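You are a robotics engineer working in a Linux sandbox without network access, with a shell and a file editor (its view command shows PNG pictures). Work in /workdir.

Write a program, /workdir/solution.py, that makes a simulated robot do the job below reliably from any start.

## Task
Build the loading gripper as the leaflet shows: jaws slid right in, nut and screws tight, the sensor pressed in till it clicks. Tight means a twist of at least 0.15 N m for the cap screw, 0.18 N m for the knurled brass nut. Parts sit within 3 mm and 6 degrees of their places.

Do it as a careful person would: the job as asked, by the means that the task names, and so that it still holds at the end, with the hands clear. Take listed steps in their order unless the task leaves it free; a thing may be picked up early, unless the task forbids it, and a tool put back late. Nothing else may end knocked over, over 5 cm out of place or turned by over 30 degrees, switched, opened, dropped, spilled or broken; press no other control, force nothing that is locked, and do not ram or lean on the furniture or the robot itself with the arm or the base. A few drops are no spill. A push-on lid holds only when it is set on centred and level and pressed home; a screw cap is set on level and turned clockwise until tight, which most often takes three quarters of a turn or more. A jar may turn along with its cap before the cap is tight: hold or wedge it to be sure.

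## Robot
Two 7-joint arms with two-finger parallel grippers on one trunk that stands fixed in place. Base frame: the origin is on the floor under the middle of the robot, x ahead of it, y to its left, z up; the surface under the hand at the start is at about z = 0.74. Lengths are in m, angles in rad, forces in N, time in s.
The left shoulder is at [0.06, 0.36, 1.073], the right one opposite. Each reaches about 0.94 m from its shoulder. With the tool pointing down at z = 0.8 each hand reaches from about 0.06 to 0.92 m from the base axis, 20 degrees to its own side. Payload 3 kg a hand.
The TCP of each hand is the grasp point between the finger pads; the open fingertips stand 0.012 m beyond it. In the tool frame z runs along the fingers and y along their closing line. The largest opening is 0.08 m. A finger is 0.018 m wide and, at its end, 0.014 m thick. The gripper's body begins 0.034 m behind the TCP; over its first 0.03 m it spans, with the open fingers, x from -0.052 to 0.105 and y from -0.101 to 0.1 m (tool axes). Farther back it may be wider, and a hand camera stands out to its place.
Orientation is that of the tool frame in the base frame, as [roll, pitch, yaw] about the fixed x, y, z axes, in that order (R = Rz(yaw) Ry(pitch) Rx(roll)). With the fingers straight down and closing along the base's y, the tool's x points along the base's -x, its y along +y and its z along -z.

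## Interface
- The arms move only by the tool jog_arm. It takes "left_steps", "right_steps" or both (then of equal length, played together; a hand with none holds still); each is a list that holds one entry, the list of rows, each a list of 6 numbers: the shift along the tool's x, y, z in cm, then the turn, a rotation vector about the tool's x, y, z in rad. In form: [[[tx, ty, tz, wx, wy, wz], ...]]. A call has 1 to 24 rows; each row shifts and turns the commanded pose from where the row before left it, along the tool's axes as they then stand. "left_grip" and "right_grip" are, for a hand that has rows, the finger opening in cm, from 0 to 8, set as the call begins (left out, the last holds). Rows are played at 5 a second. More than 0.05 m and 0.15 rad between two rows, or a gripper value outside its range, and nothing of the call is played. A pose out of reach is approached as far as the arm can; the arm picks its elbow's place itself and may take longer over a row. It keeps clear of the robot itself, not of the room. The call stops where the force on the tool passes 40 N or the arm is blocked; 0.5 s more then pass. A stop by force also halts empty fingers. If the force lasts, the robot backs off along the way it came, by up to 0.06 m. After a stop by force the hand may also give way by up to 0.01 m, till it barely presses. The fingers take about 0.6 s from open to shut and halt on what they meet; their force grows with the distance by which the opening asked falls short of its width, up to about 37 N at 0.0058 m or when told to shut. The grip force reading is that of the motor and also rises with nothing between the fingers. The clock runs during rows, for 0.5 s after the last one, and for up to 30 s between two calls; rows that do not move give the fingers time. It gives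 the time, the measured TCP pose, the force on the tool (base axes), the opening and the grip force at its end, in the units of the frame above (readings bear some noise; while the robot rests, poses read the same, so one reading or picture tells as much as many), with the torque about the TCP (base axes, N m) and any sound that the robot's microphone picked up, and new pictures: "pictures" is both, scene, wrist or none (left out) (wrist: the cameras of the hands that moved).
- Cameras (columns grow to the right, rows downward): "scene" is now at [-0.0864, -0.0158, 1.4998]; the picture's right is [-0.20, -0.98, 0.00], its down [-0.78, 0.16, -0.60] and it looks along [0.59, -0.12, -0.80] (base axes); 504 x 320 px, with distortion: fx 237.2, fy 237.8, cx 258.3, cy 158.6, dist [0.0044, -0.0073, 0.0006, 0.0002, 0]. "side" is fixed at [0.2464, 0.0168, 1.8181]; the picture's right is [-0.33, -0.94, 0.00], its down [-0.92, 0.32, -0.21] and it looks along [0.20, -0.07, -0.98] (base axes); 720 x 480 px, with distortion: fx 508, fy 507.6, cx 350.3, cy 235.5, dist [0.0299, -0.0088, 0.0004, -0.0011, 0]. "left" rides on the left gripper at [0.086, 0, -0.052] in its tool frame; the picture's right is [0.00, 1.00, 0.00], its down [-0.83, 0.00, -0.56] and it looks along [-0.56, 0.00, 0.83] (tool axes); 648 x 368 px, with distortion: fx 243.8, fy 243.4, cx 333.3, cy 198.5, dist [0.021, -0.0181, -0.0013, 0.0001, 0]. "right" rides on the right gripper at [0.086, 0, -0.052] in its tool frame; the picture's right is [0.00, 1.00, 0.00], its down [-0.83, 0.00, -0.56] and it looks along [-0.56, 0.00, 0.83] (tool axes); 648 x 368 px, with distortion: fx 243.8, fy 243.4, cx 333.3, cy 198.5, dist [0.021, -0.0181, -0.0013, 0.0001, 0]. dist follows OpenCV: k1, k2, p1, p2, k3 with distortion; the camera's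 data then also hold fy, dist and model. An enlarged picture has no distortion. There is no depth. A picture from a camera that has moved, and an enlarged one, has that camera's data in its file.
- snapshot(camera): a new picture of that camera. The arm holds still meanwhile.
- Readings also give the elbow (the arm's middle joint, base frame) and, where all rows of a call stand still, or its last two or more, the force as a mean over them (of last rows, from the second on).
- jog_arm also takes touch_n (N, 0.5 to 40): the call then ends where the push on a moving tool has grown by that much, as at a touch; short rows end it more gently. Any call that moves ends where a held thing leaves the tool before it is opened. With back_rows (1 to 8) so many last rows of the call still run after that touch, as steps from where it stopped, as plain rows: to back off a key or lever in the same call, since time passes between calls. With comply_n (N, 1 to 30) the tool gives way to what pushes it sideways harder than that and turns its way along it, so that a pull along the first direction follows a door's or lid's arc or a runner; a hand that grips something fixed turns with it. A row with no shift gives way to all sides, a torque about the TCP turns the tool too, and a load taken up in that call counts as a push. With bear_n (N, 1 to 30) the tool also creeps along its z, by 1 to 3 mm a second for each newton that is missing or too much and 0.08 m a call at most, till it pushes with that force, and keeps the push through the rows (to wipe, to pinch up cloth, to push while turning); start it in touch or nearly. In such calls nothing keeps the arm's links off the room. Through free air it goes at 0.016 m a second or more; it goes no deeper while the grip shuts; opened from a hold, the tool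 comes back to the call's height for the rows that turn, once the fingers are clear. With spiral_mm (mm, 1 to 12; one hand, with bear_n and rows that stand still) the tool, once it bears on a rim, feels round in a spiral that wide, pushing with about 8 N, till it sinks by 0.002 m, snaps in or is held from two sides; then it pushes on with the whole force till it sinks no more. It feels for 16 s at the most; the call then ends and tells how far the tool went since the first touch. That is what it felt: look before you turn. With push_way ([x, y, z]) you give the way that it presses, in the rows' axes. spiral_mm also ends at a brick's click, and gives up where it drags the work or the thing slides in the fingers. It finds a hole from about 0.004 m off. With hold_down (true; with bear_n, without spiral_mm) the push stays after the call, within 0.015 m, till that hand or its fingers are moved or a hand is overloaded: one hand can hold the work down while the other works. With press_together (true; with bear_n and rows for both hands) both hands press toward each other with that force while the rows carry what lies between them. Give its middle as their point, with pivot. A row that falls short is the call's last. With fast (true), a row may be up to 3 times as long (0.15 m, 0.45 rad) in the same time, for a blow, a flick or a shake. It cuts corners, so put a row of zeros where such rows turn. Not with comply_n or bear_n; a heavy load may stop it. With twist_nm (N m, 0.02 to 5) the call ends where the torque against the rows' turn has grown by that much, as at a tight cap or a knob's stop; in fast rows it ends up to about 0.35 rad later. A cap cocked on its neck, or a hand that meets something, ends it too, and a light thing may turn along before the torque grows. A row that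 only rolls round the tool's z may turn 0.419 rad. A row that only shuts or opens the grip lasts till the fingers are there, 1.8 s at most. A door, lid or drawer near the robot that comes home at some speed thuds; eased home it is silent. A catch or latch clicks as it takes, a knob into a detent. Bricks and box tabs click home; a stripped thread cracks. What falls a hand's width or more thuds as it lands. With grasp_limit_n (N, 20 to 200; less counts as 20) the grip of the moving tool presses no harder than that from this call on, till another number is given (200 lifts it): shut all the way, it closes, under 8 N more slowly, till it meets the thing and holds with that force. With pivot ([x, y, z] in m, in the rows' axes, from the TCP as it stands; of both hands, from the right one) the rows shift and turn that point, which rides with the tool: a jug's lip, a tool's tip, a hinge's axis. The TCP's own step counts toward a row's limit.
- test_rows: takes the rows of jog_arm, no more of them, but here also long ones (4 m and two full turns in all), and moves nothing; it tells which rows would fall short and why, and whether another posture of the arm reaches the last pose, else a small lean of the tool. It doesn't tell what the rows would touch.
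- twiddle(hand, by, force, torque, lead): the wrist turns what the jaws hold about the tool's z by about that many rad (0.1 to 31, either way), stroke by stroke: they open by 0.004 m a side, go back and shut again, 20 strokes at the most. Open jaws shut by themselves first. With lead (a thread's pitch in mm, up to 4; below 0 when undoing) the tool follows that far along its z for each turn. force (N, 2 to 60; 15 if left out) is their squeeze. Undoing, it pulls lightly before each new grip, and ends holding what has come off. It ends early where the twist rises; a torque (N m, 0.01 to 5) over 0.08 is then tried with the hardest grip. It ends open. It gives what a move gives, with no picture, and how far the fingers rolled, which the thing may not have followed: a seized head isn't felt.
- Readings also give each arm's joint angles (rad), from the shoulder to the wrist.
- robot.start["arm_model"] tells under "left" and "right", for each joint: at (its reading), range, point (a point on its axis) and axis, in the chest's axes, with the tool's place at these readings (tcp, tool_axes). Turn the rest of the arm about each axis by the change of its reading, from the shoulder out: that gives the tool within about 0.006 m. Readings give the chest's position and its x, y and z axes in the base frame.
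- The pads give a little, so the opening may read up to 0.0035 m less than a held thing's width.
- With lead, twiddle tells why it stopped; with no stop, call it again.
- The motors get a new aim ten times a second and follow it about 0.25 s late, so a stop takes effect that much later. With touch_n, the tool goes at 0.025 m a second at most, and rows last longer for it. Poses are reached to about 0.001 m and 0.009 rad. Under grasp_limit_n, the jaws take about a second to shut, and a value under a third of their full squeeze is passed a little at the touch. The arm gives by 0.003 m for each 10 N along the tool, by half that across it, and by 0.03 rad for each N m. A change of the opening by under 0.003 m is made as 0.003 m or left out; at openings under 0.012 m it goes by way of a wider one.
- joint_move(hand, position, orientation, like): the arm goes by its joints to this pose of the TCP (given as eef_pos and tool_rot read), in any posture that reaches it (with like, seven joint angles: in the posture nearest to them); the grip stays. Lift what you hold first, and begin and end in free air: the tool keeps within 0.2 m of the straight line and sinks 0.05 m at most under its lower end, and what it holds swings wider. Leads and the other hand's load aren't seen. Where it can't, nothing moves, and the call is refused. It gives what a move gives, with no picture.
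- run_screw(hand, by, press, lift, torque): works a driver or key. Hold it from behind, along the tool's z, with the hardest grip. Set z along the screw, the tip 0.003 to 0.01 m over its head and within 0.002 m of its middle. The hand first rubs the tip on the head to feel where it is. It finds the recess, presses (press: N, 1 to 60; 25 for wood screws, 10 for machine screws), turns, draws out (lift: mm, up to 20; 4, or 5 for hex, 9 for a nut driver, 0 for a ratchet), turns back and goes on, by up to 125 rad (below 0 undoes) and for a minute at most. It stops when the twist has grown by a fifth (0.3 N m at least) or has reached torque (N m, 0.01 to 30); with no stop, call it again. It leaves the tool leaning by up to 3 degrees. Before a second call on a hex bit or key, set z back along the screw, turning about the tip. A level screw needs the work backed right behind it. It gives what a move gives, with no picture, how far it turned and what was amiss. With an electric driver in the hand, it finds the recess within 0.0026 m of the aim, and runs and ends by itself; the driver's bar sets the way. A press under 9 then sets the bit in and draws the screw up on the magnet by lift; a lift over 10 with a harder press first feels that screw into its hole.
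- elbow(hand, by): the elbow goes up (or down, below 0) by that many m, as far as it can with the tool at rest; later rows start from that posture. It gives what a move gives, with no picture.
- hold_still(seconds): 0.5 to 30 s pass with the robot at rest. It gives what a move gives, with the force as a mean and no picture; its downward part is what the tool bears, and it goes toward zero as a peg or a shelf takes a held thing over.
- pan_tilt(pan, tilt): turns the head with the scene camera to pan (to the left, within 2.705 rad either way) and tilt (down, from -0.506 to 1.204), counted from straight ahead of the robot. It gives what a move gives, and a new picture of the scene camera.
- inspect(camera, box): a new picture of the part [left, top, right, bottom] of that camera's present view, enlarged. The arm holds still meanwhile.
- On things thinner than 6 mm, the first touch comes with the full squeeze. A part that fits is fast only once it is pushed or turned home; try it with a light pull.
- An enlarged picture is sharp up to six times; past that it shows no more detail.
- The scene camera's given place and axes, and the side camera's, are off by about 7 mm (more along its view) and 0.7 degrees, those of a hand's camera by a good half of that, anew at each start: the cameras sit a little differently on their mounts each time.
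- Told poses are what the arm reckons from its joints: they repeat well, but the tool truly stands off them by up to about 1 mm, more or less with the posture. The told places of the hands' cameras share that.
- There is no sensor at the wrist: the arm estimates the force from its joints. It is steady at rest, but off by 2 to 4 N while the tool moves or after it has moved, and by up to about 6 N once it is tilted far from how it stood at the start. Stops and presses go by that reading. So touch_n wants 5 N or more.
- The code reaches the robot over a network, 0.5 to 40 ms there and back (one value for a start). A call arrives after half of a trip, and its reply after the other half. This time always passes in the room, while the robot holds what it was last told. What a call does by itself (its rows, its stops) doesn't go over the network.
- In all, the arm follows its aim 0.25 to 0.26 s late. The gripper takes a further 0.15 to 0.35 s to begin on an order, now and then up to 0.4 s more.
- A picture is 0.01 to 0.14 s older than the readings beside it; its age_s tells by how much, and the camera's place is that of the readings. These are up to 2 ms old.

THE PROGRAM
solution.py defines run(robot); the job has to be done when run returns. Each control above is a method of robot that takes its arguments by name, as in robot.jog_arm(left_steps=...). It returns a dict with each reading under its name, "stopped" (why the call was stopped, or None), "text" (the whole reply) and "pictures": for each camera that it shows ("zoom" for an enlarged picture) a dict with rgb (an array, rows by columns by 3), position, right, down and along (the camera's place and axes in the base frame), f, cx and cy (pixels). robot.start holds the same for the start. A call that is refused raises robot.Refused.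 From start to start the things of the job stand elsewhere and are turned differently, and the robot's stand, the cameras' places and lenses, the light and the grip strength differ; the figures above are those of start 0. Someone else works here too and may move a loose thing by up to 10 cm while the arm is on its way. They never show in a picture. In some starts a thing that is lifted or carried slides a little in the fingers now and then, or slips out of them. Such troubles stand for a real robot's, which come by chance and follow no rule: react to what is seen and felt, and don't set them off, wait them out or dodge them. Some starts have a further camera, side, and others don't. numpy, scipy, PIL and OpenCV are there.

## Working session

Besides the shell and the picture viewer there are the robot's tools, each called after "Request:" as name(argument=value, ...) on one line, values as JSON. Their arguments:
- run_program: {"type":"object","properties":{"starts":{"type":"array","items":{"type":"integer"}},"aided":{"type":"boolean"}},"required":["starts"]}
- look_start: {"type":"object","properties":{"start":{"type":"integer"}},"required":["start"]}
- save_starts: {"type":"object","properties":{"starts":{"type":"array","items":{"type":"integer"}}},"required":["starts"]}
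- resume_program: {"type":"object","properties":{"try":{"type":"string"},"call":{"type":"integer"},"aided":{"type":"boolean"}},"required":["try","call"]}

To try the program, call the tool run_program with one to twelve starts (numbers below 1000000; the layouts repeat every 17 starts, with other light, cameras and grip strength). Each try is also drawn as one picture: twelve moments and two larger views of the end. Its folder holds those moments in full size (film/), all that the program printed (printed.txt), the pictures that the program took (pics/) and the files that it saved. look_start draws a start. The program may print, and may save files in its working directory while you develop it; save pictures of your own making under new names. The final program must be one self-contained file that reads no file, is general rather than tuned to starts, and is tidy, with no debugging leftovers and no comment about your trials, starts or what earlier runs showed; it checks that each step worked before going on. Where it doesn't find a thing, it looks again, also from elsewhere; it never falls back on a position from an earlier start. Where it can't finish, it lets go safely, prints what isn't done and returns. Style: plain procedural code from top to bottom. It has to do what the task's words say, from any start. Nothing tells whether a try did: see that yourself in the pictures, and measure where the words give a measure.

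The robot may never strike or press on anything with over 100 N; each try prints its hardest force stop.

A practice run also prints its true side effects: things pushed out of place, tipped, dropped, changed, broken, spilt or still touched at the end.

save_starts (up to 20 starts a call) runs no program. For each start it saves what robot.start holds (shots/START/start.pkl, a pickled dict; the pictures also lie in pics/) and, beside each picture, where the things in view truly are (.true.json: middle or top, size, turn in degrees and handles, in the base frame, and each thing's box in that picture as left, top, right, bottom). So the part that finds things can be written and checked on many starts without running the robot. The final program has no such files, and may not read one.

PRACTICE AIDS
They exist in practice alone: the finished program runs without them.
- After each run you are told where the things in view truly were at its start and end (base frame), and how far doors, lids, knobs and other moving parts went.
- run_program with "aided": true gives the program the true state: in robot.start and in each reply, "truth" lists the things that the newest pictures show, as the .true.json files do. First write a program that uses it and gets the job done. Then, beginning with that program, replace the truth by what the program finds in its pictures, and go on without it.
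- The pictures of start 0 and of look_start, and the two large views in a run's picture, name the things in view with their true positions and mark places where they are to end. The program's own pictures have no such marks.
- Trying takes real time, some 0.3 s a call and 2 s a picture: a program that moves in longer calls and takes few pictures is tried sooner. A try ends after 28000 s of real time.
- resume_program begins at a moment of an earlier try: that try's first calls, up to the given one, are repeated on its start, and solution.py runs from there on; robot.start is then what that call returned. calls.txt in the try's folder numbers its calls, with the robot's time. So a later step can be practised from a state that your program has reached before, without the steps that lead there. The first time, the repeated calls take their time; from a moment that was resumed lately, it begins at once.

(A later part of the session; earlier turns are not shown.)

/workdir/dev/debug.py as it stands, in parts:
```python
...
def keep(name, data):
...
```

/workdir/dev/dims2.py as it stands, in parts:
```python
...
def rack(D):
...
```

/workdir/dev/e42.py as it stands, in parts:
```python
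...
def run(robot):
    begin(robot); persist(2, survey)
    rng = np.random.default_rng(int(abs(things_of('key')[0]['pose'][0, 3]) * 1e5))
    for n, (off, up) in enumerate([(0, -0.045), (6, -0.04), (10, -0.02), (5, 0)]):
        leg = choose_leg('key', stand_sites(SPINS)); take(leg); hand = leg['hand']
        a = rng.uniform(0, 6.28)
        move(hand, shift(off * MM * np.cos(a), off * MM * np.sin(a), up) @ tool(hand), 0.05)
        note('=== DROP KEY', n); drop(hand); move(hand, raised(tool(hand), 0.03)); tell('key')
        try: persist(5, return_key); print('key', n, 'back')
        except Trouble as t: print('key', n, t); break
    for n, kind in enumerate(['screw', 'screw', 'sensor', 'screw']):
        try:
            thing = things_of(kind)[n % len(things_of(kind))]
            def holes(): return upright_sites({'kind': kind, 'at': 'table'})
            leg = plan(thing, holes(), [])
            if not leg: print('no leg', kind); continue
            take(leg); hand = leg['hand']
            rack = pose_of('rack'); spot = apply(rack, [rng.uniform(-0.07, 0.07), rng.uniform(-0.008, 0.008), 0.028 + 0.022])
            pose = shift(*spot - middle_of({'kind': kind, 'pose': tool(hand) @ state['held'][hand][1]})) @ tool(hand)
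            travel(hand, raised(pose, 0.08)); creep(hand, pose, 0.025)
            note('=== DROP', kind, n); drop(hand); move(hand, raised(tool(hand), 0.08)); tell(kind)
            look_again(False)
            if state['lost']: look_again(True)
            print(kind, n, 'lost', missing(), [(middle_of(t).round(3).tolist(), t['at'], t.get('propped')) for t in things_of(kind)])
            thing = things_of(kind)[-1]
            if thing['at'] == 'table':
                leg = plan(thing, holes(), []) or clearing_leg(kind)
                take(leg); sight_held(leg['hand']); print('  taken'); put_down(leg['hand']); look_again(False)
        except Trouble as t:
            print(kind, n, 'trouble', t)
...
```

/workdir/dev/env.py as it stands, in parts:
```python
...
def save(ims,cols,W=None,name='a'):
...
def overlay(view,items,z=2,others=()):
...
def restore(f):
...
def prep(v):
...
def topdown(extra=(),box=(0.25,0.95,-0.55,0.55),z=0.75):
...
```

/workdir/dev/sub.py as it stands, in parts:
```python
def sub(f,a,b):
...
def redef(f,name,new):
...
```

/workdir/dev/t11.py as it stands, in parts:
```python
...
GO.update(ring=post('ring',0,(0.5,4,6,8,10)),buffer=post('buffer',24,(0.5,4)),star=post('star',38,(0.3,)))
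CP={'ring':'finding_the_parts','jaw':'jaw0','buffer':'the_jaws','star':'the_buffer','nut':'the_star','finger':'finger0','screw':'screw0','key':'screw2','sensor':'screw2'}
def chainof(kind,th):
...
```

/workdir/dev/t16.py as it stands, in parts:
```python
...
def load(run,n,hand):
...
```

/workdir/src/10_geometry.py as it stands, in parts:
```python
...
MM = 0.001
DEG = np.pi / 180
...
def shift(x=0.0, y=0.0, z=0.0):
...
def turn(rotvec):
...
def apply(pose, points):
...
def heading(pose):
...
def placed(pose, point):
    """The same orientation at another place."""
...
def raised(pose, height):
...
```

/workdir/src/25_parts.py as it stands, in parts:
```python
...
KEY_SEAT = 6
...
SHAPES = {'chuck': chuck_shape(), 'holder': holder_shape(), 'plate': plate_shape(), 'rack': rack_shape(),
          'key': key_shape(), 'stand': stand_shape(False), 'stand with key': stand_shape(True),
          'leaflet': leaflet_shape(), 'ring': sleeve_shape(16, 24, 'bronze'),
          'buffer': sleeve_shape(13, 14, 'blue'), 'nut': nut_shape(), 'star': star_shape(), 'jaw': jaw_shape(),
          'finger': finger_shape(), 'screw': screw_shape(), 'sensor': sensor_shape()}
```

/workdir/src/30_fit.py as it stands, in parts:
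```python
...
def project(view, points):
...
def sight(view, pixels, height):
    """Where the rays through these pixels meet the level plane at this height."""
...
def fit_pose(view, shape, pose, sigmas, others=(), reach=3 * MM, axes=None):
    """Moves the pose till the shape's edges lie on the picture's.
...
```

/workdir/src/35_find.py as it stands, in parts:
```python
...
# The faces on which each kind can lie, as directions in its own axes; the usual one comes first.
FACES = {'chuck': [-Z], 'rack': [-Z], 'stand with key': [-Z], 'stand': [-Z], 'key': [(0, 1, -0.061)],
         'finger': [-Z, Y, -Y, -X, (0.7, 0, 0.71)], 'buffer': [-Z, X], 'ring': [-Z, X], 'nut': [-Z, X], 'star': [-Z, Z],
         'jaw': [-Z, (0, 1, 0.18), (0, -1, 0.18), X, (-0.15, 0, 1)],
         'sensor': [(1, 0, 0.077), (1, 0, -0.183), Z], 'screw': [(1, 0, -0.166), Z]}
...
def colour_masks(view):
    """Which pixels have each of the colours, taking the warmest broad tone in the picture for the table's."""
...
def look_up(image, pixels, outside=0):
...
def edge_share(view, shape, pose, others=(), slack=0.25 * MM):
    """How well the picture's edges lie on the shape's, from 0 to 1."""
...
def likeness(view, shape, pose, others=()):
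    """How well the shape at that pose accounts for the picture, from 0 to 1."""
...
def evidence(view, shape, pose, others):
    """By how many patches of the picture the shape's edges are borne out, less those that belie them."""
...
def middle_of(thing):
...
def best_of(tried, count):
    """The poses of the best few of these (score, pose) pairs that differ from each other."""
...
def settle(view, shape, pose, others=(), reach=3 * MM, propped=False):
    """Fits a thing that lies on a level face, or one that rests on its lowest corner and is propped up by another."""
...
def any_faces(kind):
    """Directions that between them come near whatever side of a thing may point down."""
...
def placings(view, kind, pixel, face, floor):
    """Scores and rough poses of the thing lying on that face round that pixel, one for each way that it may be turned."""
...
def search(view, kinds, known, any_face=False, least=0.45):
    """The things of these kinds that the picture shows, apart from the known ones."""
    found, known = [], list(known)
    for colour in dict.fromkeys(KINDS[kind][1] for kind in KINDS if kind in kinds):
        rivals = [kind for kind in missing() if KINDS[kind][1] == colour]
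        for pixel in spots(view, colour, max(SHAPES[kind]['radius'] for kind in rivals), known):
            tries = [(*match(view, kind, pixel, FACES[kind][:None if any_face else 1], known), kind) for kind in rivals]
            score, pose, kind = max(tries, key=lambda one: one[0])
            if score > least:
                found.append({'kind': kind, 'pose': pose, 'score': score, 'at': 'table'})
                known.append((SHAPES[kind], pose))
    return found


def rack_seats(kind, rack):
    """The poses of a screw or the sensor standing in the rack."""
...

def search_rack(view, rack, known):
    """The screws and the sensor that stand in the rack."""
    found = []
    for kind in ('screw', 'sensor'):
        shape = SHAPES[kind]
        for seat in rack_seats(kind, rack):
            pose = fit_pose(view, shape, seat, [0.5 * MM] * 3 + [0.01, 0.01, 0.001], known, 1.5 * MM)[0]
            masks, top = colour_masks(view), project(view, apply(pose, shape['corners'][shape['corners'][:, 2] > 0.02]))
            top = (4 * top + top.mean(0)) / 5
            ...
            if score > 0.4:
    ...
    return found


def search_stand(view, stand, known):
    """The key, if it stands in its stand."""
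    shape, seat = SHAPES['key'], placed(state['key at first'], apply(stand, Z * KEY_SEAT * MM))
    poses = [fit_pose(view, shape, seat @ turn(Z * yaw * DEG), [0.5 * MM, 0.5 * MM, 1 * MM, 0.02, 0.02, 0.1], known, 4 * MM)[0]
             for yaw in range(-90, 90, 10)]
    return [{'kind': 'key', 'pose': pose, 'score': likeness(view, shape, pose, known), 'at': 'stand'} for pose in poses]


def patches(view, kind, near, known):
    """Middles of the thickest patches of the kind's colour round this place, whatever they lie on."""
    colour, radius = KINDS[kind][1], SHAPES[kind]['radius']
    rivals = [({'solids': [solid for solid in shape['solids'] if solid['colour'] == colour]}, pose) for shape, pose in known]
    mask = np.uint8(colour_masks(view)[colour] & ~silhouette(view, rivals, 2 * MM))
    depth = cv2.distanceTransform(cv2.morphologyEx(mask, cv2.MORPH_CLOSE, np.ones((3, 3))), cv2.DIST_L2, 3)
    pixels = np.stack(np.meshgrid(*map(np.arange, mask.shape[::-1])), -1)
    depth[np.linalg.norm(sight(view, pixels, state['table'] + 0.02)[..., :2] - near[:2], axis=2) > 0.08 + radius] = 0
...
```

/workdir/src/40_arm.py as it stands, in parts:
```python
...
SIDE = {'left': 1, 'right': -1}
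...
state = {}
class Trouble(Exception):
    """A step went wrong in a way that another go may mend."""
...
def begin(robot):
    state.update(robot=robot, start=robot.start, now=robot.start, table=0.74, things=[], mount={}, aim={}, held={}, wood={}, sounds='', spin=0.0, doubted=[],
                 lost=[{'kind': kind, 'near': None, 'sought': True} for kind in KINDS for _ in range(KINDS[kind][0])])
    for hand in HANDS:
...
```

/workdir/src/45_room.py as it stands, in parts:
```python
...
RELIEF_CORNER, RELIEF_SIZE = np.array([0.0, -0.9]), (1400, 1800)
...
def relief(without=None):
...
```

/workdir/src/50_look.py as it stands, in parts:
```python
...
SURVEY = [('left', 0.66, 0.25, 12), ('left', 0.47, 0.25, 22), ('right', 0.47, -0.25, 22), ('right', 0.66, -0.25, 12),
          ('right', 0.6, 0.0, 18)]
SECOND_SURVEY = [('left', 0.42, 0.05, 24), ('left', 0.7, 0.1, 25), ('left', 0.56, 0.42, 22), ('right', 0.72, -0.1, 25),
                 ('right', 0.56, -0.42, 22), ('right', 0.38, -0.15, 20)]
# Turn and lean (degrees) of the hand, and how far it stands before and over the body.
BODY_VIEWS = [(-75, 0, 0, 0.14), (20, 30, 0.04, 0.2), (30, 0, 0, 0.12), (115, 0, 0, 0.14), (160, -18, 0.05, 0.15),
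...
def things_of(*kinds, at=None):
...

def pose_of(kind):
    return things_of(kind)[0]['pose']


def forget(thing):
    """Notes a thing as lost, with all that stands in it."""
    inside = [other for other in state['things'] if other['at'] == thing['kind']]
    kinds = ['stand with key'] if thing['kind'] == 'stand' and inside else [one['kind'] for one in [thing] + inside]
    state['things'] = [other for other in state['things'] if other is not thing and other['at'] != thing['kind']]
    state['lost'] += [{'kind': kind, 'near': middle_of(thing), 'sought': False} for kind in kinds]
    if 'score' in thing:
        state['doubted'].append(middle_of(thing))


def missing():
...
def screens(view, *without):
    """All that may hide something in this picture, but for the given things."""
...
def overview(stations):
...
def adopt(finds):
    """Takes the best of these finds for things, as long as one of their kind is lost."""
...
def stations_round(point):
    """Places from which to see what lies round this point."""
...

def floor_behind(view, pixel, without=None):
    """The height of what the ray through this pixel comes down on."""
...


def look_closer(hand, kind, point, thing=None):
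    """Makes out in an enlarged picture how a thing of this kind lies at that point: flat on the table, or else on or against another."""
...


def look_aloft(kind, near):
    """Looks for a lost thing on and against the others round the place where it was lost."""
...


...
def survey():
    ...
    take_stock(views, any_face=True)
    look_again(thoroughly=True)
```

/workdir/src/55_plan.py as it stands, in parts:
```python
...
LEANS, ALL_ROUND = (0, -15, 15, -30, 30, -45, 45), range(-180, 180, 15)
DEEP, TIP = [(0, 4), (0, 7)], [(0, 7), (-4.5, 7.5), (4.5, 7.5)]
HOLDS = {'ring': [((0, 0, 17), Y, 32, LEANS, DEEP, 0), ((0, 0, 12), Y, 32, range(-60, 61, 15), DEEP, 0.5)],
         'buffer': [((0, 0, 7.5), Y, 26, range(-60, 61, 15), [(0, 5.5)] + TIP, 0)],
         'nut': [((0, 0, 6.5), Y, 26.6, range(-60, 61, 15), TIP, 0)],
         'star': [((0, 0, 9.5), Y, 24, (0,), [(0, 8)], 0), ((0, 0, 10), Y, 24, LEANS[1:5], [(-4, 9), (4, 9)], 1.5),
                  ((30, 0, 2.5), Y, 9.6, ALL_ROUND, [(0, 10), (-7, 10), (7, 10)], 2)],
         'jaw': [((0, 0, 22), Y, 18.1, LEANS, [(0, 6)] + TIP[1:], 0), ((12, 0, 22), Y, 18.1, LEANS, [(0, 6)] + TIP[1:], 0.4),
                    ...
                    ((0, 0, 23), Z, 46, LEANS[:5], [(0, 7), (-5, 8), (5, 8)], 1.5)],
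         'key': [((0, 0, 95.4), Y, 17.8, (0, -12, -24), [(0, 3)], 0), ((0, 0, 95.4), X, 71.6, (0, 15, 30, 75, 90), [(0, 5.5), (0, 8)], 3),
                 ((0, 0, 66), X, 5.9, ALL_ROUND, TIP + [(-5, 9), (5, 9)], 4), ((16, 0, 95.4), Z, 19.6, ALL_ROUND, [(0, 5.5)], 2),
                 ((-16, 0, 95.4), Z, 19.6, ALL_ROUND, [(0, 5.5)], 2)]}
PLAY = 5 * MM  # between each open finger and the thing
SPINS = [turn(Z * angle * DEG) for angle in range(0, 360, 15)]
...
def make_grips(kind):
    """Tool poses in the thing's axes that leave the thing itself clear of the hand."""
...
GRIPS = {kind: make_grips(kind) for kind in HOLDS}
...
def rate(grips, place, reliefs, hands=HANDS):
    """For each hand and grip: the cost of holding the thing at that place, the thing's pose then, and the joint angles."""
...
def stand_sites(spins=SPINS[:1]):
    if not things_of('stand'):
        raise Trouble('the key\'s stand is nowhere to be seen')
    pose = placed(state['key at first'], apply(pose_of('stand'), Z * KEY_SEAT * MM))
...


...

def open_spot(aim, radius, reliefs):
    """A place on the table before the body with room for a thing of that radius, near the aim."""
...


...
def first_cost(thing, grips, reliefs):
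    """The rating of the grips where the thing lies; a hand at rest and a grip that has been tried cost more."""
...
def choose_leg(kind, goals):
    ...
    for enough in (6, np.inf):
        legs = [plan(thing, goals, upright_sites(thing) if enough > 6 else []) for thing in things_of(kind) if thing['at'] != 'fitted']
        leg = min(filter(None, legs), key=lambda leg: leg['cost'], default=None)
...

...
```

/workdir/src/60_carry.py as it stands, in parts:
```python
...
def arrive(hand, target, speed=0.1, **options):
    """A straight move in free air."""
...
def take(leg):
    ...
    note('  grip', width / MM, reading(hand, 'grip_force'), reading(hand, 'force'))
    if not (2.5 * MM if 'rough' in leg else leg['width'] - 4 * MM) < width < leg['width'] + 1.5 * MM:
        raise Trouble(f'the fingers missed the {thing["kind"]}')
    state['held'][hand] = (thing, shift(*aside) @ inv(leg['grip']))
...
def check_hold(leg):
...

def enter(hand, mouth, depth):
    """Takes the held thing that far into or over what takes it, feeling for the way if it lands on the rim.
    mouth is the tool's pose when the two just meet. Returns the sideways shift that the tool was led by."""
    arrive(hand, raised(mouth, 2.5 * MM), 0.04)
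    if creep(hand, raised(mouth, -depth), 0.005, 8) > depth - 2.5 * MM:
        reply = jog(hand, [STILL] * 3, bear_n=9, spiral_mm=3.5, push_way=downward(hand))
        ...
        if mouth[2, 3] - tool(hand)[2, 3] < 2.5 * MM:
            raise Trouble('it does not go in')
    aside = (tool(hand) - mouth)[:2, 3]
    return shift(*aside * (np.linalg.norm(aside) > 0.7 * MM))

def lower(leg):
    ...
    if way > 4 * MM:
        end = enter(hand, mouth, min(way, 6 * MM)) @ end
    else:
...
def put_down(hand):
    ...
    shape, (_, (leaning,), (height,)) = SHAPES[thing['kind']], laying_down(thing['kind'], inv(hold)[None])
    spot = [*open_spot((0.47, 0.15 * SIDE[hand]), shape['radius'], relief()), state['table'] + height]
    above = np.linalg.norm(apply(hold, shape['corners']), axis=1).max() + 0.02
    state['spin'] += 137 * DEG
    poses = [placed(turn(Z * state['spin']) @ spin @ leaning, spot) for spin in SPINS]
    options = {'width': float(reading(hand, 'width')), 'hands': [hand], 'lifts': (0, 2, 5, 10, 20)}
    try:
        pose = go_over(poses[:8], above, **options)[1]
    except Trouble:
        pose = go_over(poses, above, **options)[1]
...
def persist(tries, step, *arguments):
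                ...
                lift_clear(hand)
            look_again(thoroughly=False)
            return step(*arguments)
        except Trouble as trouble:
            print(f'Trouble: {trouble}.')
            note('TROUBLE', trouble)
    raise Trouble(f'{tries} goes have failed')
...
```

View /workdir/v/a.png

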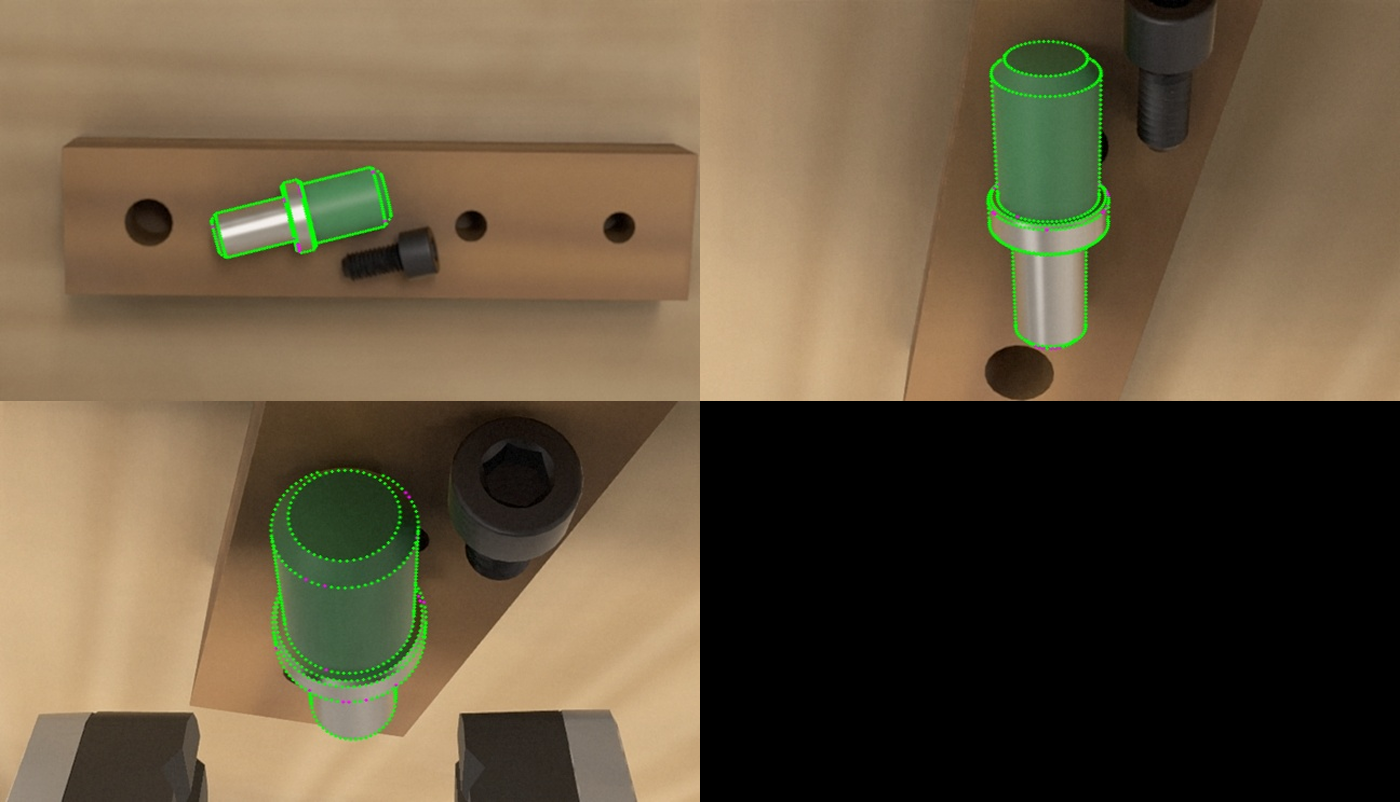

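```bash
cd /workdir; cp -r src old/src_042; cat > dev/t21.py <<'E'
exec(open('/workdir/dev/env.py').read())
def show(*a): pass
HOLDS['key']=[((0, 0, 95.4), Y, 17.8, (0, -12, -24), [(0, 3)], 0), ((0, 0, 95.4), X, 71.6, (0, 15, 30, 60, 67.5, 75), [(0, 5.5), (0, 8)], 3)]
GRIPS['key']=make_grips('key'); g=GRIPS['key']
ims=[]
for n in (115,137,156,180,203,220,243,265):
    restore(f'/workdir/runs/042_start2/look{n}.pkl')
    key=things_of('key')[0]; r=relief(key)
    st=first_cost(key,g,r); en=rate(g,stand_sites(SPINS)[0],r)
    if n==115:
        for i in range(len(g['pose'])): print(i,round(np.arccos(-g['pose'][i][2,2])/DEG),g['pose'][i][:3,3]/MM,g['width'][i],en['cost'][:,i])
    print(n,middle_of(key),round(heading(key['pose'])/DEG),[(h,i,round(st['cost'][h,i],1),round(en['cost'][h,i],1)) for h,i in zip(*np.nonzero(np.isfinite(st['cost'])))])
    ims.append(topdown(box=(0.3,0.8,-0.45,0.15),z=0.6))
save(ims,4)
E
python3 dev/t21.py
```

```text
0 0 [ 0.   0.  98.4] 0.0178 [  inf 0.098]
1 0 [ 0.   0.  98.4] 0.0178 [  inf 0.098]
2 12 [-0.624  0.    98.334] 0.0178 [0.98  0.252]
3 12 [ 0.624  0.    98.334] 0.0178 [0.98  0.252]
4 24 [-1.22   0.    98.141] 0.0178 [0.511 0.508]
5 24 [ 1.22   0.    98.141] 0.0178 [0.511 0.508]
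6 0 [  0.    0.  100.9] 0.0716 [  inf 1.636]
7 0 [  0.    0.  103.4] 0.0716 [  inf 1.673]
8 0 [  0.    0.  100.9] 0.0716 [  inf 1.636]
9 0 [  0.    0.  103.4] 0.0716 [  inf 1.673]
10 15 [  0.     -1.424 100.713] 0.0716 [2.312 1.836]
11 15 [  0.     -2.071 103.127] 0.0716 [2.322 1.874]
12 15 [  0.      1.424 100.713] 0.0716 [2.312 1.836]
13 15 [  0.      2.071 103.127] 0.0716 [2.322 1.874]
14 30 [  0.     -2.75  100.163] 0.0716 [2.301 2.202]
15 30 [  0.     -4.    102.328] 0.0716 [2.338 2.24 ]
16 30 [  0.      2.75  100.163] 0.0716 [2.301 2.202]
17 30 [  0.      4.    102.328] 0.0716 [2.338 2.24 ]
18 60 [ 0.    -4.763 98.15 ] 0.0716 [3.393 3.379]
19 60 [ 0.    -6.928 99.4  ] 0.0716 [3.43  3.416]
20 60 [ 0.     4.763 98.15 ] 0.0716 [3.393 3.379]
21 60 [ 0.     6.928 99.4  ] 0.0716 [3.43  3.416]
22 67 [ 0.    -5.081 97.505] 0.0716 [3.763 3.778]
23 67 [ 0.    -7.391 98.461] 0.0716 [3.8   3.808]
24 67 [ 0.     5.081 97.505] 0.0716 [3.763 3.778]
25 67 [ 0.     7.391 98.461] 0.0716 [3.8   3.808]
26 75 [ 0.    -5.313 96.824] 0.0716 [4.191 4.208]
27 75 [ 0.    -7.727 97.471] 0.0716 [4.228 4.246]
28 75 [ 0.     5.313 96.824] 0.0716 [4.191 4.208]
29 75 [ 0.     7.727 97.471] 0.0716 [4.228 4.246]
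115 [ 0.516 -0.187  0.746] -19 []
137 [ 0.514 -0.146  0.746] -132 []
156 [ 0.488 -0.144  0.746] -97 []
180 [ 0.577 -0.162  0.746] 112 []
203 [ 0.574 -0.162  0.746] 70 []
220 [ 0.578 -0.167  0.746] 60 []
243 [ 0.533 -0.178  0.746] 12 []
265 [ 0.54  -0.144  0.746] 149 [(np.int64(0), np.int64(26), np.float64(3.3), np.float64(4.2)), (np.int64(0), np.int64(27), np.float64(3.0), np.float64(4.2)), (np.int64(1), np.int64(26), np.float64(2.5), np.float64(4.2)), (np.int64(1), np.int64(27), np.float64(2.2), np.float64(4.2))]
```

View /workdir/v/a.png

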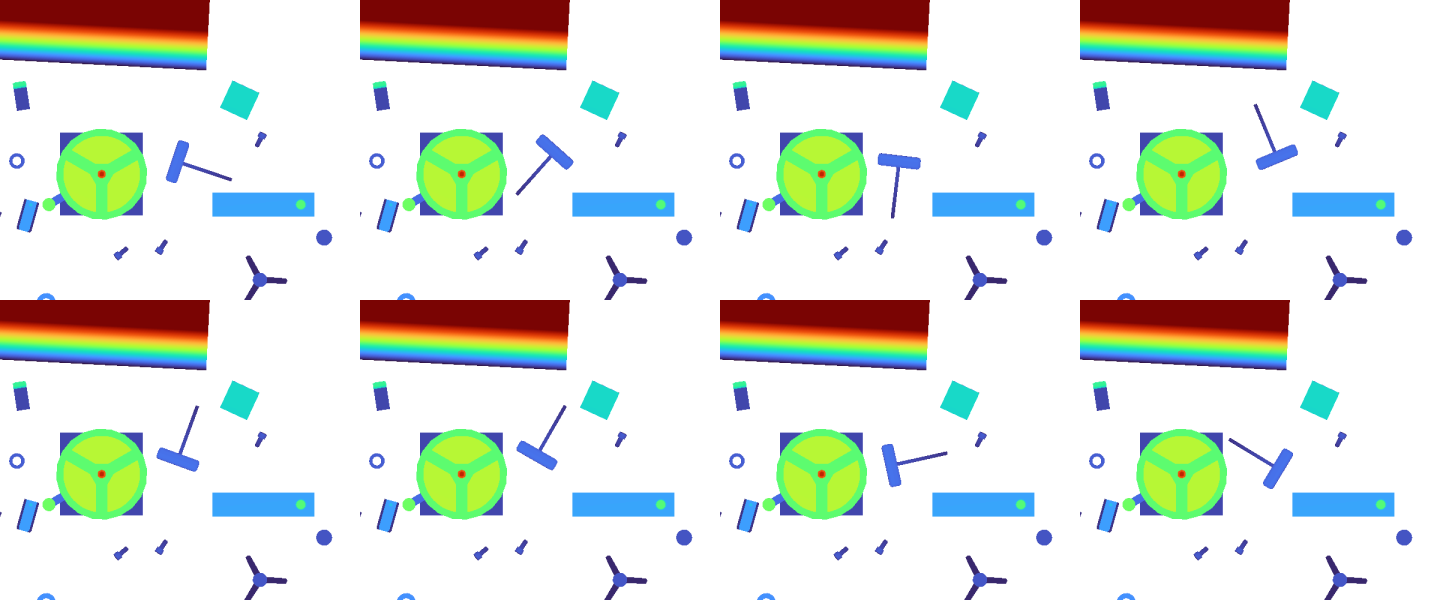

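```bash
cd /workdir; grep -h spiral runs/041_*/log.txt runs/03[5-9]_*/log.txt | cut -c1-220 | head -30; cat dev/t8.py; cat > dev/t22.py <<'E'
exec(open('/workdir/dev/env.py').read())
def note(*a): pass
for f in sorted(glob.glob('/workdir/runs/041_start*/finding_the_parts.pkl')):
    (views,close),_=restore(f.replace('finding_the_parts','survey')); restore(f)
    st=things_of('stand')[0]; state['things']=[t for t in state['things'] if t['kind'] not in('stand','key')]
    state['lost']=[{'kind':'stand'},{'kind':'key'}]
    out=[]
    for v in views:
        v=prep(v)
        out+=[(round(x['score'],2),round(np.linalg.norm((x['pose']-st['pose'])[:3,3])/MM,1)) for x in search(v,['stand'],screens(v),True,0.2)]
    print(f,out)
E
python3 dev/t22.py
```

```text
[349 c248]   spiral [  0.147   0.096 -25.82 ] stopped in row 3 (left hand): it sank and bears again, or is held from two sides; the commanded pose is now the measured one
[436 c283]   spiral [ -0.778   0.341 -12.404] head pan, tilt: [0.042, 0.946]
[287 c202]   spiral [ -0.555   0.011 -25.875] stopped in row 3 (left hand): it sank and bears again, or is held from two sides; the commanded pose is now the measured one
[603 c368]   spiral [-0.241  0.16  -7.615] stopped in row 3 (left hand): it sank and bears again, or is held from two sides; the commanded pose is now the measured one
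[297 c219]   spiral [ -0.801  -0.338 -10.892] stopped in row 3 (right hand): it sank and bears again, or is held from two sides; the commanded pose is now the measured one
[701 c425]   spiral [  0.585   0.836 -10.732] stopped in row 3 (left hand): it sank and bears again, or is held from two sides; the commanded pose is now the measured one
[253 c184]   spiral [ -0.047   0.25  -24.209] stopped in row 3 (left hand): it sank and bears again, or is held from two sides; the commanded pose is now the measured one
[1277 c757]   spiral [ -2.356  -3.064 -35.752] stopped in row 3 (right hand): it sank and bears again, or is held from two sides; the commanded pose is now the measured one
exec(open('/workdir/dev/env.py').read())
note=lambda *a:0
for f in sys.argv[1:]:
    (views,close),tr=restore(f); n=int(f.split('start')[1].split('/')[0]); views=[prep(v) for v in views]; t0=time.time()
    T={(t['name'],tuple(t['centre'])):t for g in glob.glob(f'/workdir/shots/{n%17}/pics/*true.json') for t in json.load(open(g))['things']}
    take_stock(views); m=missing(); take_stock(views,any_face=True); bad=[]
    for t in state['things']:
        c=[x for x in T.values() if NAMES.get(x['name'])==t['kind'] and x['name']!='key stand']
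        if c:
            x=min(c,key=lambda x:np.linalg.norm(x['centre']-middle_of(t))); d=np.linalg.norm(x['centre']-middle_of(t))
            dy=abs(wrap(heading(t['pose'])-x['yaw']*DEG))/DEG if t['kind'] in('jaw','finger') else 0
            if d>0.004 or t['score']<0.6: bad.append((t['kind'],round(d*1000),round(t['score'],2)))
    print(f[5:16],m,missing(),bad,round(time.time()-t0))
/workdir/runs/041_start11/finding_the_parts.pkl [(np.float64(0.24), np.float64(636.5)), (np.float64(0.25), np.float64(721.7)), (np.float64(0.29), np.float64(772.0)), (np.float64(0.2), np.float64(373.5)), (np.float64(0.53), np.float64(1.0)), (np.float64(0.21), np.float64(312.8)), (np.float64(0.28), np.float64(328.7)), (np.float64(0.24), np.float64(301.0)), (np.float64(0.25), np.float64(300.0)), (np.float64(0.3), np.float64(402.9)), (np.float64(0.53), np.float64(0.2)), (np.float64(0.24), np.float64(348.9)), (np.float64(0.67), np.float64(1.6))]
/workdir/runs/041_start14/finding_the_parts.pkl [(np.float64(0.21), np.float64(664.5)), (np.float64(0.57), np.float64(0.9)), (np.float64(0.3), np.float64(669.7)), (np.float64(0.2), np.float64(690.8)), (np.float64(0.32), np.float64(288.7)), (np.float64(0.64), np.float64(1.6)), (np.float64(0.56), np.float64(0.1)), (np.float64(0.25), np.float64(280.0))]
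/workdir/runs/041_start15/finding_the_parts.pkl [(np.float64(0.61), np.float64(1.5)), (np.float64(0.66), np.float64(0.1))]
/workdir/runs/041_start16/finding_the_parts.pkl [(np.float64(0.49), np.float64(0.7)), (np.float64(0.55), np.float64(0.0)), (np.float64(0.68), np.float64(0.9))]
/workdir/runs/041_start17/finding_the_parts.pkl [(np.float64(0.22), np.float64(462.1)), (np.float64(0.42), np.float64(0.1)), (np.float64(0.8), np.float64(1.2))]
/workdir/runs/041_start19/finding_the_parts.pkl [(np.float64(0.24), np.float64(550.1)), (np.float64(0.22), np.float64(648.3)), (np.float64(0.35), np.float64(691.5)), (np.float64(0.22), np.float64(525.7)), (np.float64(0.21), np.float64(406.0)), (np.float64(0.49), np.float64(2.0)), (np.float64(0.31), np.float64(443.9)), (np.float64(0.32), np.float64(317.0)), (np.float64(0.3), np.float64(294.1)), (np.float64(0.22), np.float64(269.8)), (np.float64(0.31), np.float64(264.6)), (np.float64(0.56), np.float64(1.6)), (np.float64(0.29), np.float64(390.0)), (np.float64(0.28), np.float64(355.2)), (np.float64(0.66), np.float64(0.1))]
/workdir/runs/041_start20/finding_the_parts.pkl [(np.float64(0.21), np.float64(750.5)), (np.float64(0.67), np.float64(0.1)), (np.float64(0.67), np.float64(0.3))]
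/workdir/runs/041_start21/finding_the_parts.pkl [(np.float64(0.8), np.float64(0.9)), (np.float64(0.51), np.float64(0.8)), (np.float64(0.84), np.float64(0.1))]
```

```bash
cd /workdir; cat > /tmp/ed.py <<'E'
exec(open('dev/sub.py').read())
sub('35',"'key': [(0, 1, -0.061)],","'key': [(0, 1, -0.061), Y, Z],")
redef('35','match','''
def match(view, kind, pixel, faces, others, floor, propped=False):
    """The likeness and pose of the thing that best explains the picture round that pixel, with one of these faces to the floor."""
    shape = SHAPES[kind]
    tried = [placings(view, kind, pixel, face, floor) for face in faces]
    starts = best_of(sum(tried, []), 24) if propped else [pose for ways in tried for pose in best_of(ways, 4)]
    poses = [settle(view, shape, settle(view, shape, pose, others, 4 * MM, propped), others, 2 * MM, propped) for pose in starts]
    scores = [likeness(view, shape, pose, others) for pose in poses]
    # A face with few edges fits almost anything, so of the likely poses the one that explains the most wins.
    return max((pair for pair in zip(scores, poses) if pair[0] >= 0.75 * max(scores)),
               key=lambda pair: evidence(view, shape, pair[1], others), default=(0.0, np.eye(4)))
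''')
sub('35',"FACES[kind][:None if any_face else 1], known), kind)","FACES[kind][:None if any_face else 1], known, state['table']), kind)")
redef('35','search_rack','''
def search_rack(view, kind, rack, known):
    """The screws, or the sensor, that stand in the rack."""
    found, shape = [], SHAPES[kind]
    for seat in rack_seats(kind, rack):
        pose = fit_pose(view, shape, seat, [0.5 * MM] * 3 + [0.01, 0.01, 0.001], known, 1.5 * MM)[0]
        masks, top = colour_masks(view), project(view, apply(pose, shape['corners'][shape['corners'][:, 2] > 0.02]))
        top = (4 * top + top.mean(0)) / 5
        score = edge_share(view, shape, pose, known) * (1 - look_up(masks['wood'] | masks['table'], top, 1).mean()) ** 0.5
        if score > 0.4:
            found.append({'kind': kind, 'pose': pose, 'score': score + 0.15, 'at': 'rack'})
    return found
''')
redef('35','search_stand','''
def search_stand(view, stand, known):
    """The key as it would best fit the picture if it stood in its stand."""
    shape, seat = SHAPES['key'], placed(state['key at first'], apply(stand, Z * KEY_SEAT * MM))
    poses = [fit_pose(view, shape, seat @ turn(Z * yaw * DEG), [0.5 * MM, 0.5 * MM, 1 * MM, 0.02, 0.02, 0.1], known, 4 * MM)[0]
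             for yaw in range(-90, 90, 10)]
    score, pose = max(((likeness(view, shape, pose, known), pose) for pose in poses), key=lambda pair: pair[0])
    return {'kind': 'key', 'pose': pose, 'score': score, 'at': 'stand'}


def search_holes(view, kind, known):
    if kind == 'key':
        return [search_stand(view, stand['pose'], known) for stand in things_of('stand')]
    return [find for rack in things_of('rack') if kind in ('screw', 'sensor') for find in search_rack(view, kind, rack['pose'], known)]
''')
sub('40',"{'kind': kind, 'near': None, 'sought': True}","{'kind': kind, 'near': None, 'looks': 0}")
redef('50','forget','''
def forget(thing):
    """Notes a thing as lost, with all that stands in it."""
    gone = [thing] + [other for other in state['things'] if other['at'] == thing['kind']]
    state['things'] = [other for other in state['things'] if not any(other is one for one in gone)]
    state['lost'] += [{'kind': one['kind'], 'near': middle_of(one), 'looks': 0} for one in gone]
    if 'score' in thing:
        state['doubted'].append(middle_of(thing))
''')
sub('50',"# Turn and lean (degrees) of the hand, and how","""# The bigger and plainer kinds are sought first.
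SEARCH_ORDER = (['rack', 'stand with key', 'finger'], ['buffer', 'sensor', 'ring', 'nut', 'star', 'stand'], ['jaw', 'key'], ['screw'])
# Turn and lean (degrees) of the hand, and how""")
redef('50','take_stock','''
def glimpses(view, kinds, any_face):
    """What this picture seems to show of the lost things of these kinds, the likeliest first."""
    kinds, known = [kind for kind in kinds if kind in missing()], screens(view)
    finds = search(view, kinds, known, any_face) + [find for kind in kinds for find in search_holes(view, kind, known)]
    return sorted((find for find in finds if find['kind'] in kinds and find['score'] > 0.45), key=lambda find: -find['score'])


def take_stock(views, any_face=False):
    for kinds in SEARCH_ORDER:
        adopt([find for view in views for find in glimpses(view, kinds, any_face)])
''')
redef('50','floor_behind','''
def floors_round(point, reach):
    """The heights of the broadest level faces round this point."""
    (i, j), cells = np.int32((point[:2] - RELIEF_CORNER) / MM), int(reach / MM)
    heights = relief()[0][max(i - cells, 0):i + cells, max(j - cells, 0):j + cells].ravel() * MM / 10
    steps = np.int32(np.rint(heights / (3 * MM)))
    areas = np.bincount(steps)
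    return [state['table'] + np.median(heights[steps == step]) for step in np.argsort(-areas)[:3] if areas[step] > 700] or [state['table']]
''')
redef('50','look_closer','''
def look_closer(hand, kind, point):
    """Makes out in an enlarged picture how a thing of this kind rests at that point: in its hole, flat, or propped up."""
    radius = SHAPES[kind]['radius']
    view = zoom_on(hand, point[None], 1.8 * radius)
    pixel, others = project(view, point), screens(view)
    finds = search_holes(view, kind, others)
    for faces, propped in ((FACES[kind], False), (any_faces(kind), True)):
        for floor in floors_round(point, radius + 0.04):
            if not (propped and any(find['score'] > 0.7 for find in finds)):
                score, pose = match(view, kind, pixel, faces, others, floor, propped)
                finds.append({'kind': kind, 'pose': pose, 'score': score - 0.1 * propped, 'at': 'table', 'propped': propped})
    find = max(finds, key=lambda find: find['score'])
    note('closer', kind, middle_of(find), [(f['at'], f.get('propped'), round(f['pose'][2, 3], 3), round(float(f['score']), 2)) for f in finds])
    show(view, SHAPES[kind], find['pose'], others)
    return find
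''')
redef('50','look_aloft','''
def look_for_lost(view):
    """Takes a closer look at all that may be a lost thing in this picture, also on and against other things."""
    keep(f'look{state["calls"]}', [view])
    for kinds in SEARCH_ORDER:
        for find in glimpses(view, kinds, any_face=True):
            if find['kind'] in missing():
                adopt([look_closer(view['hand'], find['kind'], middle_of(find)) if find['kind'] in HOLDS else find])
    for lost in [lost for lost in state['lost'] if lost['kind'] in HOLDS and lost['near'] is not None]:
        for pixel in patches(view, lost['kind'], lost['near'], screens(view)):
            if lost['kind'] in missing():
                adopt([look_closer(view['hand'], lost['kind'], sight(view, pixel, state['table'] + 0.025))])
''')
redef('50','look_again','''
def look_again(needed=None):
    """Looks for what is newly lost, round where it last was and then everywhere. A kind that is needed is sought a few times more."""
    for lost in list(state['lost']):
        if lost['looks'] < (4 if lost['kind'] == needed else 1):
            lost['looks'] += 1
            for station in ([] if lost['near'] is None else stations_round(lost['near'])) + SECOND_SURVEY + SURVEY:
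                for view in overview([station]) if lost['kind'] in missing() else ():
                    look_for_lost(view)
''')
sub('50',"    look_again(thoroughly=True)","    look_again()")
sub('55',"""(0, 15, 30, 75, 90), [(0, 5.5), (0, 8)], 3),
                 ((0, 0, 66), X, 5.9, ALL_ROUND, TIP + [(-5, 9), (5, 9)], 4), ((16, 0, 95.4), Z, 19.6, ALL_ROUND, [(0, 5.5)], 2),
                 ((-16, 0, 95.4), Z, 19.6, ALL_ROUND, [(0, 5.5)], 2)]}""","""(0, 15, 30, 67.5, 75), [(0, 5.5), (0, 8)], 3)]}""")
sub('55',"""    if not things_of('stand'):
        raise""","""    look_again(needed='stand')
    if not things_of('stand'):
        raise""")
redef('55','open_spot','''
def open_spot(aim, radius):
    """A place on the table before the body, near the aim, with room for a thing of that radius and for a hand round it."""
    heights = relief()[0] * MM / 10
    low, tall = (cv2.distanceTransform(np.uint8(heights <= height), cv2.DIST_L2, 3) * MM for height in (0, 35 * MM))
    grid = np.stack(np.meshgrid(np.arange(-0.19, 0.03, 0.01), np.arange(-0.32, 0.33, 0.01)), -1).reshape(-1, 2) + pose_of('chuck')[:2, 3]
    cells = tuple(np.int32((grid - RELIEF_CORNER) / MM).T)
    room = np.minimum(low[cells] - radius, 0.05) + 0.5 * np.minimum(tall[cells] - radius, 0.11)
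    return grid[np.argmax(room - 0.15 * np.linalg.norm(grid - aim, axis=1))]
''')
sub('55',"for thing in things_of(kind) if thing['at'] != 'fitted']","for thing in unfitted(kind)]")
sub('50',"def pose_of(kind):","""def unfitted(kind):
    return [thing for thing in things_of(kind) if thing['at'] != 'fitted']


def pose_of(kind):""")
sub('60',"""    spot = [*open_spot((0.47, 0.15 * SIDE[hand]), shape['radius'], relief()), state['table'] + height]
    above = np.linalg.norm(apply(hold, shape['corners']), axis=1).max() + 0.02
    state['spin'] += 137 * DEG
    poses = [placed(turn(Z * state['spin']) @ spin @ leaning, spot) for spin in SPINS]
""","""    state['spin'] += 137 * DEG
    spot = open_spot((0.47, 0.15 * SIDE[hand] + 0.08 * np.sin(state['spin'])), shape['radius'])
    above = np.linalg.norm(apply(hold, shape['corners']), axis=1).max() + 0.02
    centred = shift(*-apply(leaning @ hold, shape['middle'])[:2]) @ leaning
    poses = [shift(*spot, state['table'] + height) @ turn(Z * state['spin']) @ spin @ centred for spin in SPINS]
""")
sub('60',"""    if not (2.5 * MM if 'rough' in leg else leg['width'] - 4 * MM) < width < leg['width'] + 1.5 * MM:
""","""    if width < 2.5 * MM:
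        forget(thing)
    if not (2.5 * MM if 'rough' in leg else leg['width'] - 4 * MM) <= width < leg['width'] + 1.5 * MM:
""")
sub('60',"def enter(hand, mouth, depth):","def enter(leg, mouth, depth):")
sub('60',"""    arrive(hand, raised(mouth, 2.5 * MM), 0.04)
""","""    hand = leg['hand']
    arrive(hand, raised(mouth, 2.5 * MM), 0.04)
""")
sub('60',"""            raise Trouble('it does not go in')
""","""            raise Trouble('it does not go in')
        check_hold(leg)
""")
sub('60',"end = enter(hand, mouth,","end = enter(leg, mouth,")
sub('60',"            look_again(thoroughly=False)\n            return step","            look_again()\n            return step")
sub('60',"""    look_again(thoroughly=False)
    if all(thing['at'] == 'fitted' for thing in things_of(kind)):
        look_again(thoroughly=True)
    if all(thing['at'] == 'fitted' for thing in things_of(kind)):
""","""    look_again(needed=None if unfitted(kind) else kind)
    if not unfitted(kind):
""")
E
python3 /tmp/ed.py && grep -n "thoroughly\|sought\|floor_behind" src/*.py dev/debug.py dev/e42.py | cut -c1-160
cat > dev/t23.py <<'E'
exec(open('/workdir/dev/env.py').read())
# closer look on stored zoomed pictures
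def show(*a): pass
def trial(look, shotf, kind, point):
    restore(look); state['lost']=[{'kind':kind}]
    v,k,pose,things,held=pickle.load(open(shotf,'rb')); v=prep(v)
    global zoom_on
    zoom_on=lambda *a: v
    t0=time.time(); f=look_closer(v['hand'],kind,np.array(point)); print('   ',round(time.time()-t0),'s')
    return overlay(v,[(SHAPES[kind],f['pose'])],1,screens(v))
R='/workdir/runs/042_start14/'
print(sorted(int(f.split('look')[1][:-4]) for f in glob.glob(R+'look*.pkl')))
ims=[trial(R+'look447.pkl',R+'s0494.pkl','sensor',[0.556,-0.211,0.777]),trial(R+'look447.pkl',R+'s0494.pkl','screw',[0.568,-0.187,0.773])]
ims+=[trial(R+'look323.pkl',R+'s0348.pkl','screw',[0.71,-0.059,0.746])]
rk=pose_of('rack')
for x in (62,-65): ims+=[trial(R+'look447.pkl',R+'s0494.pkl','screw',apply(rk,[x*MM,0,0.028]))]
save(ims,2,700)
E
python3 dev/t23.py
```

```text
src/50_look.py:10:# The bigger and plainer kinds are sought first.
src/50_look.py:184:    """Looks for what is newly lost, round where it last was and then everywhere. A kind that is needed is sought a few times more."""
dev/debug.py:39:    d, st, tr = pickle.load(open(f, 'rb')); state.update(st, robot=robot, now=robot.start); state['at rest'] = False; state.setdefault('sounds',
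[70, 91, 114, 140, 164, 238, 261, 315, 319, 323, 347, 352, 356, 360, 363, 366, 370, 373, 376, 380, 383, 387, 390, 393, 416, 421, 425, 447, 450, 453, 457, 460, 463, 467, 470, 473, 477, 480, 484, 487, 490, 493, 528]
closer sensor [ 0.556 -0.212  0.777] [('table', False, np.float64(0.786), 0.11), ('table', False, np.float64(0.779), 0.76)]
    1 s
closer screw [ 0.568 -0.188  0.773] [('table', False, np.float64(0.744), 0.0), ('table', False, np.float64(0.771), 0.6), ('table', True, np.float64(0.744), -0.1), ('table', True, np.float64(0.769), 0.47)]
    3 s
closer screw [ 0.715 -0.063  0.746] [('table', False, np.float64(0.744), 0.34), ('table', True, np.float64(0.742), 0.28)]
    2 s
closer screw [ 0.559 -0.252  0.78 ] [('table', False, np.float64(0.744), 0.0), ('table', False, np.float64(0.793), 0.57), ('table', True, np.float64(0.74), -0.1), ('table', True, np.float64(0.793), 0.49)]
    3 s
closer screw [ 0.557 -0.13   0.78 ] [('table', False, np.float64(0.744), 0.0), ('table', False, np.float64(0.793), 0.32), ('table', True, np.float64(0.74), -0.1), ('table', True, np.float64(0.793), 0.15)]
    2 s
```

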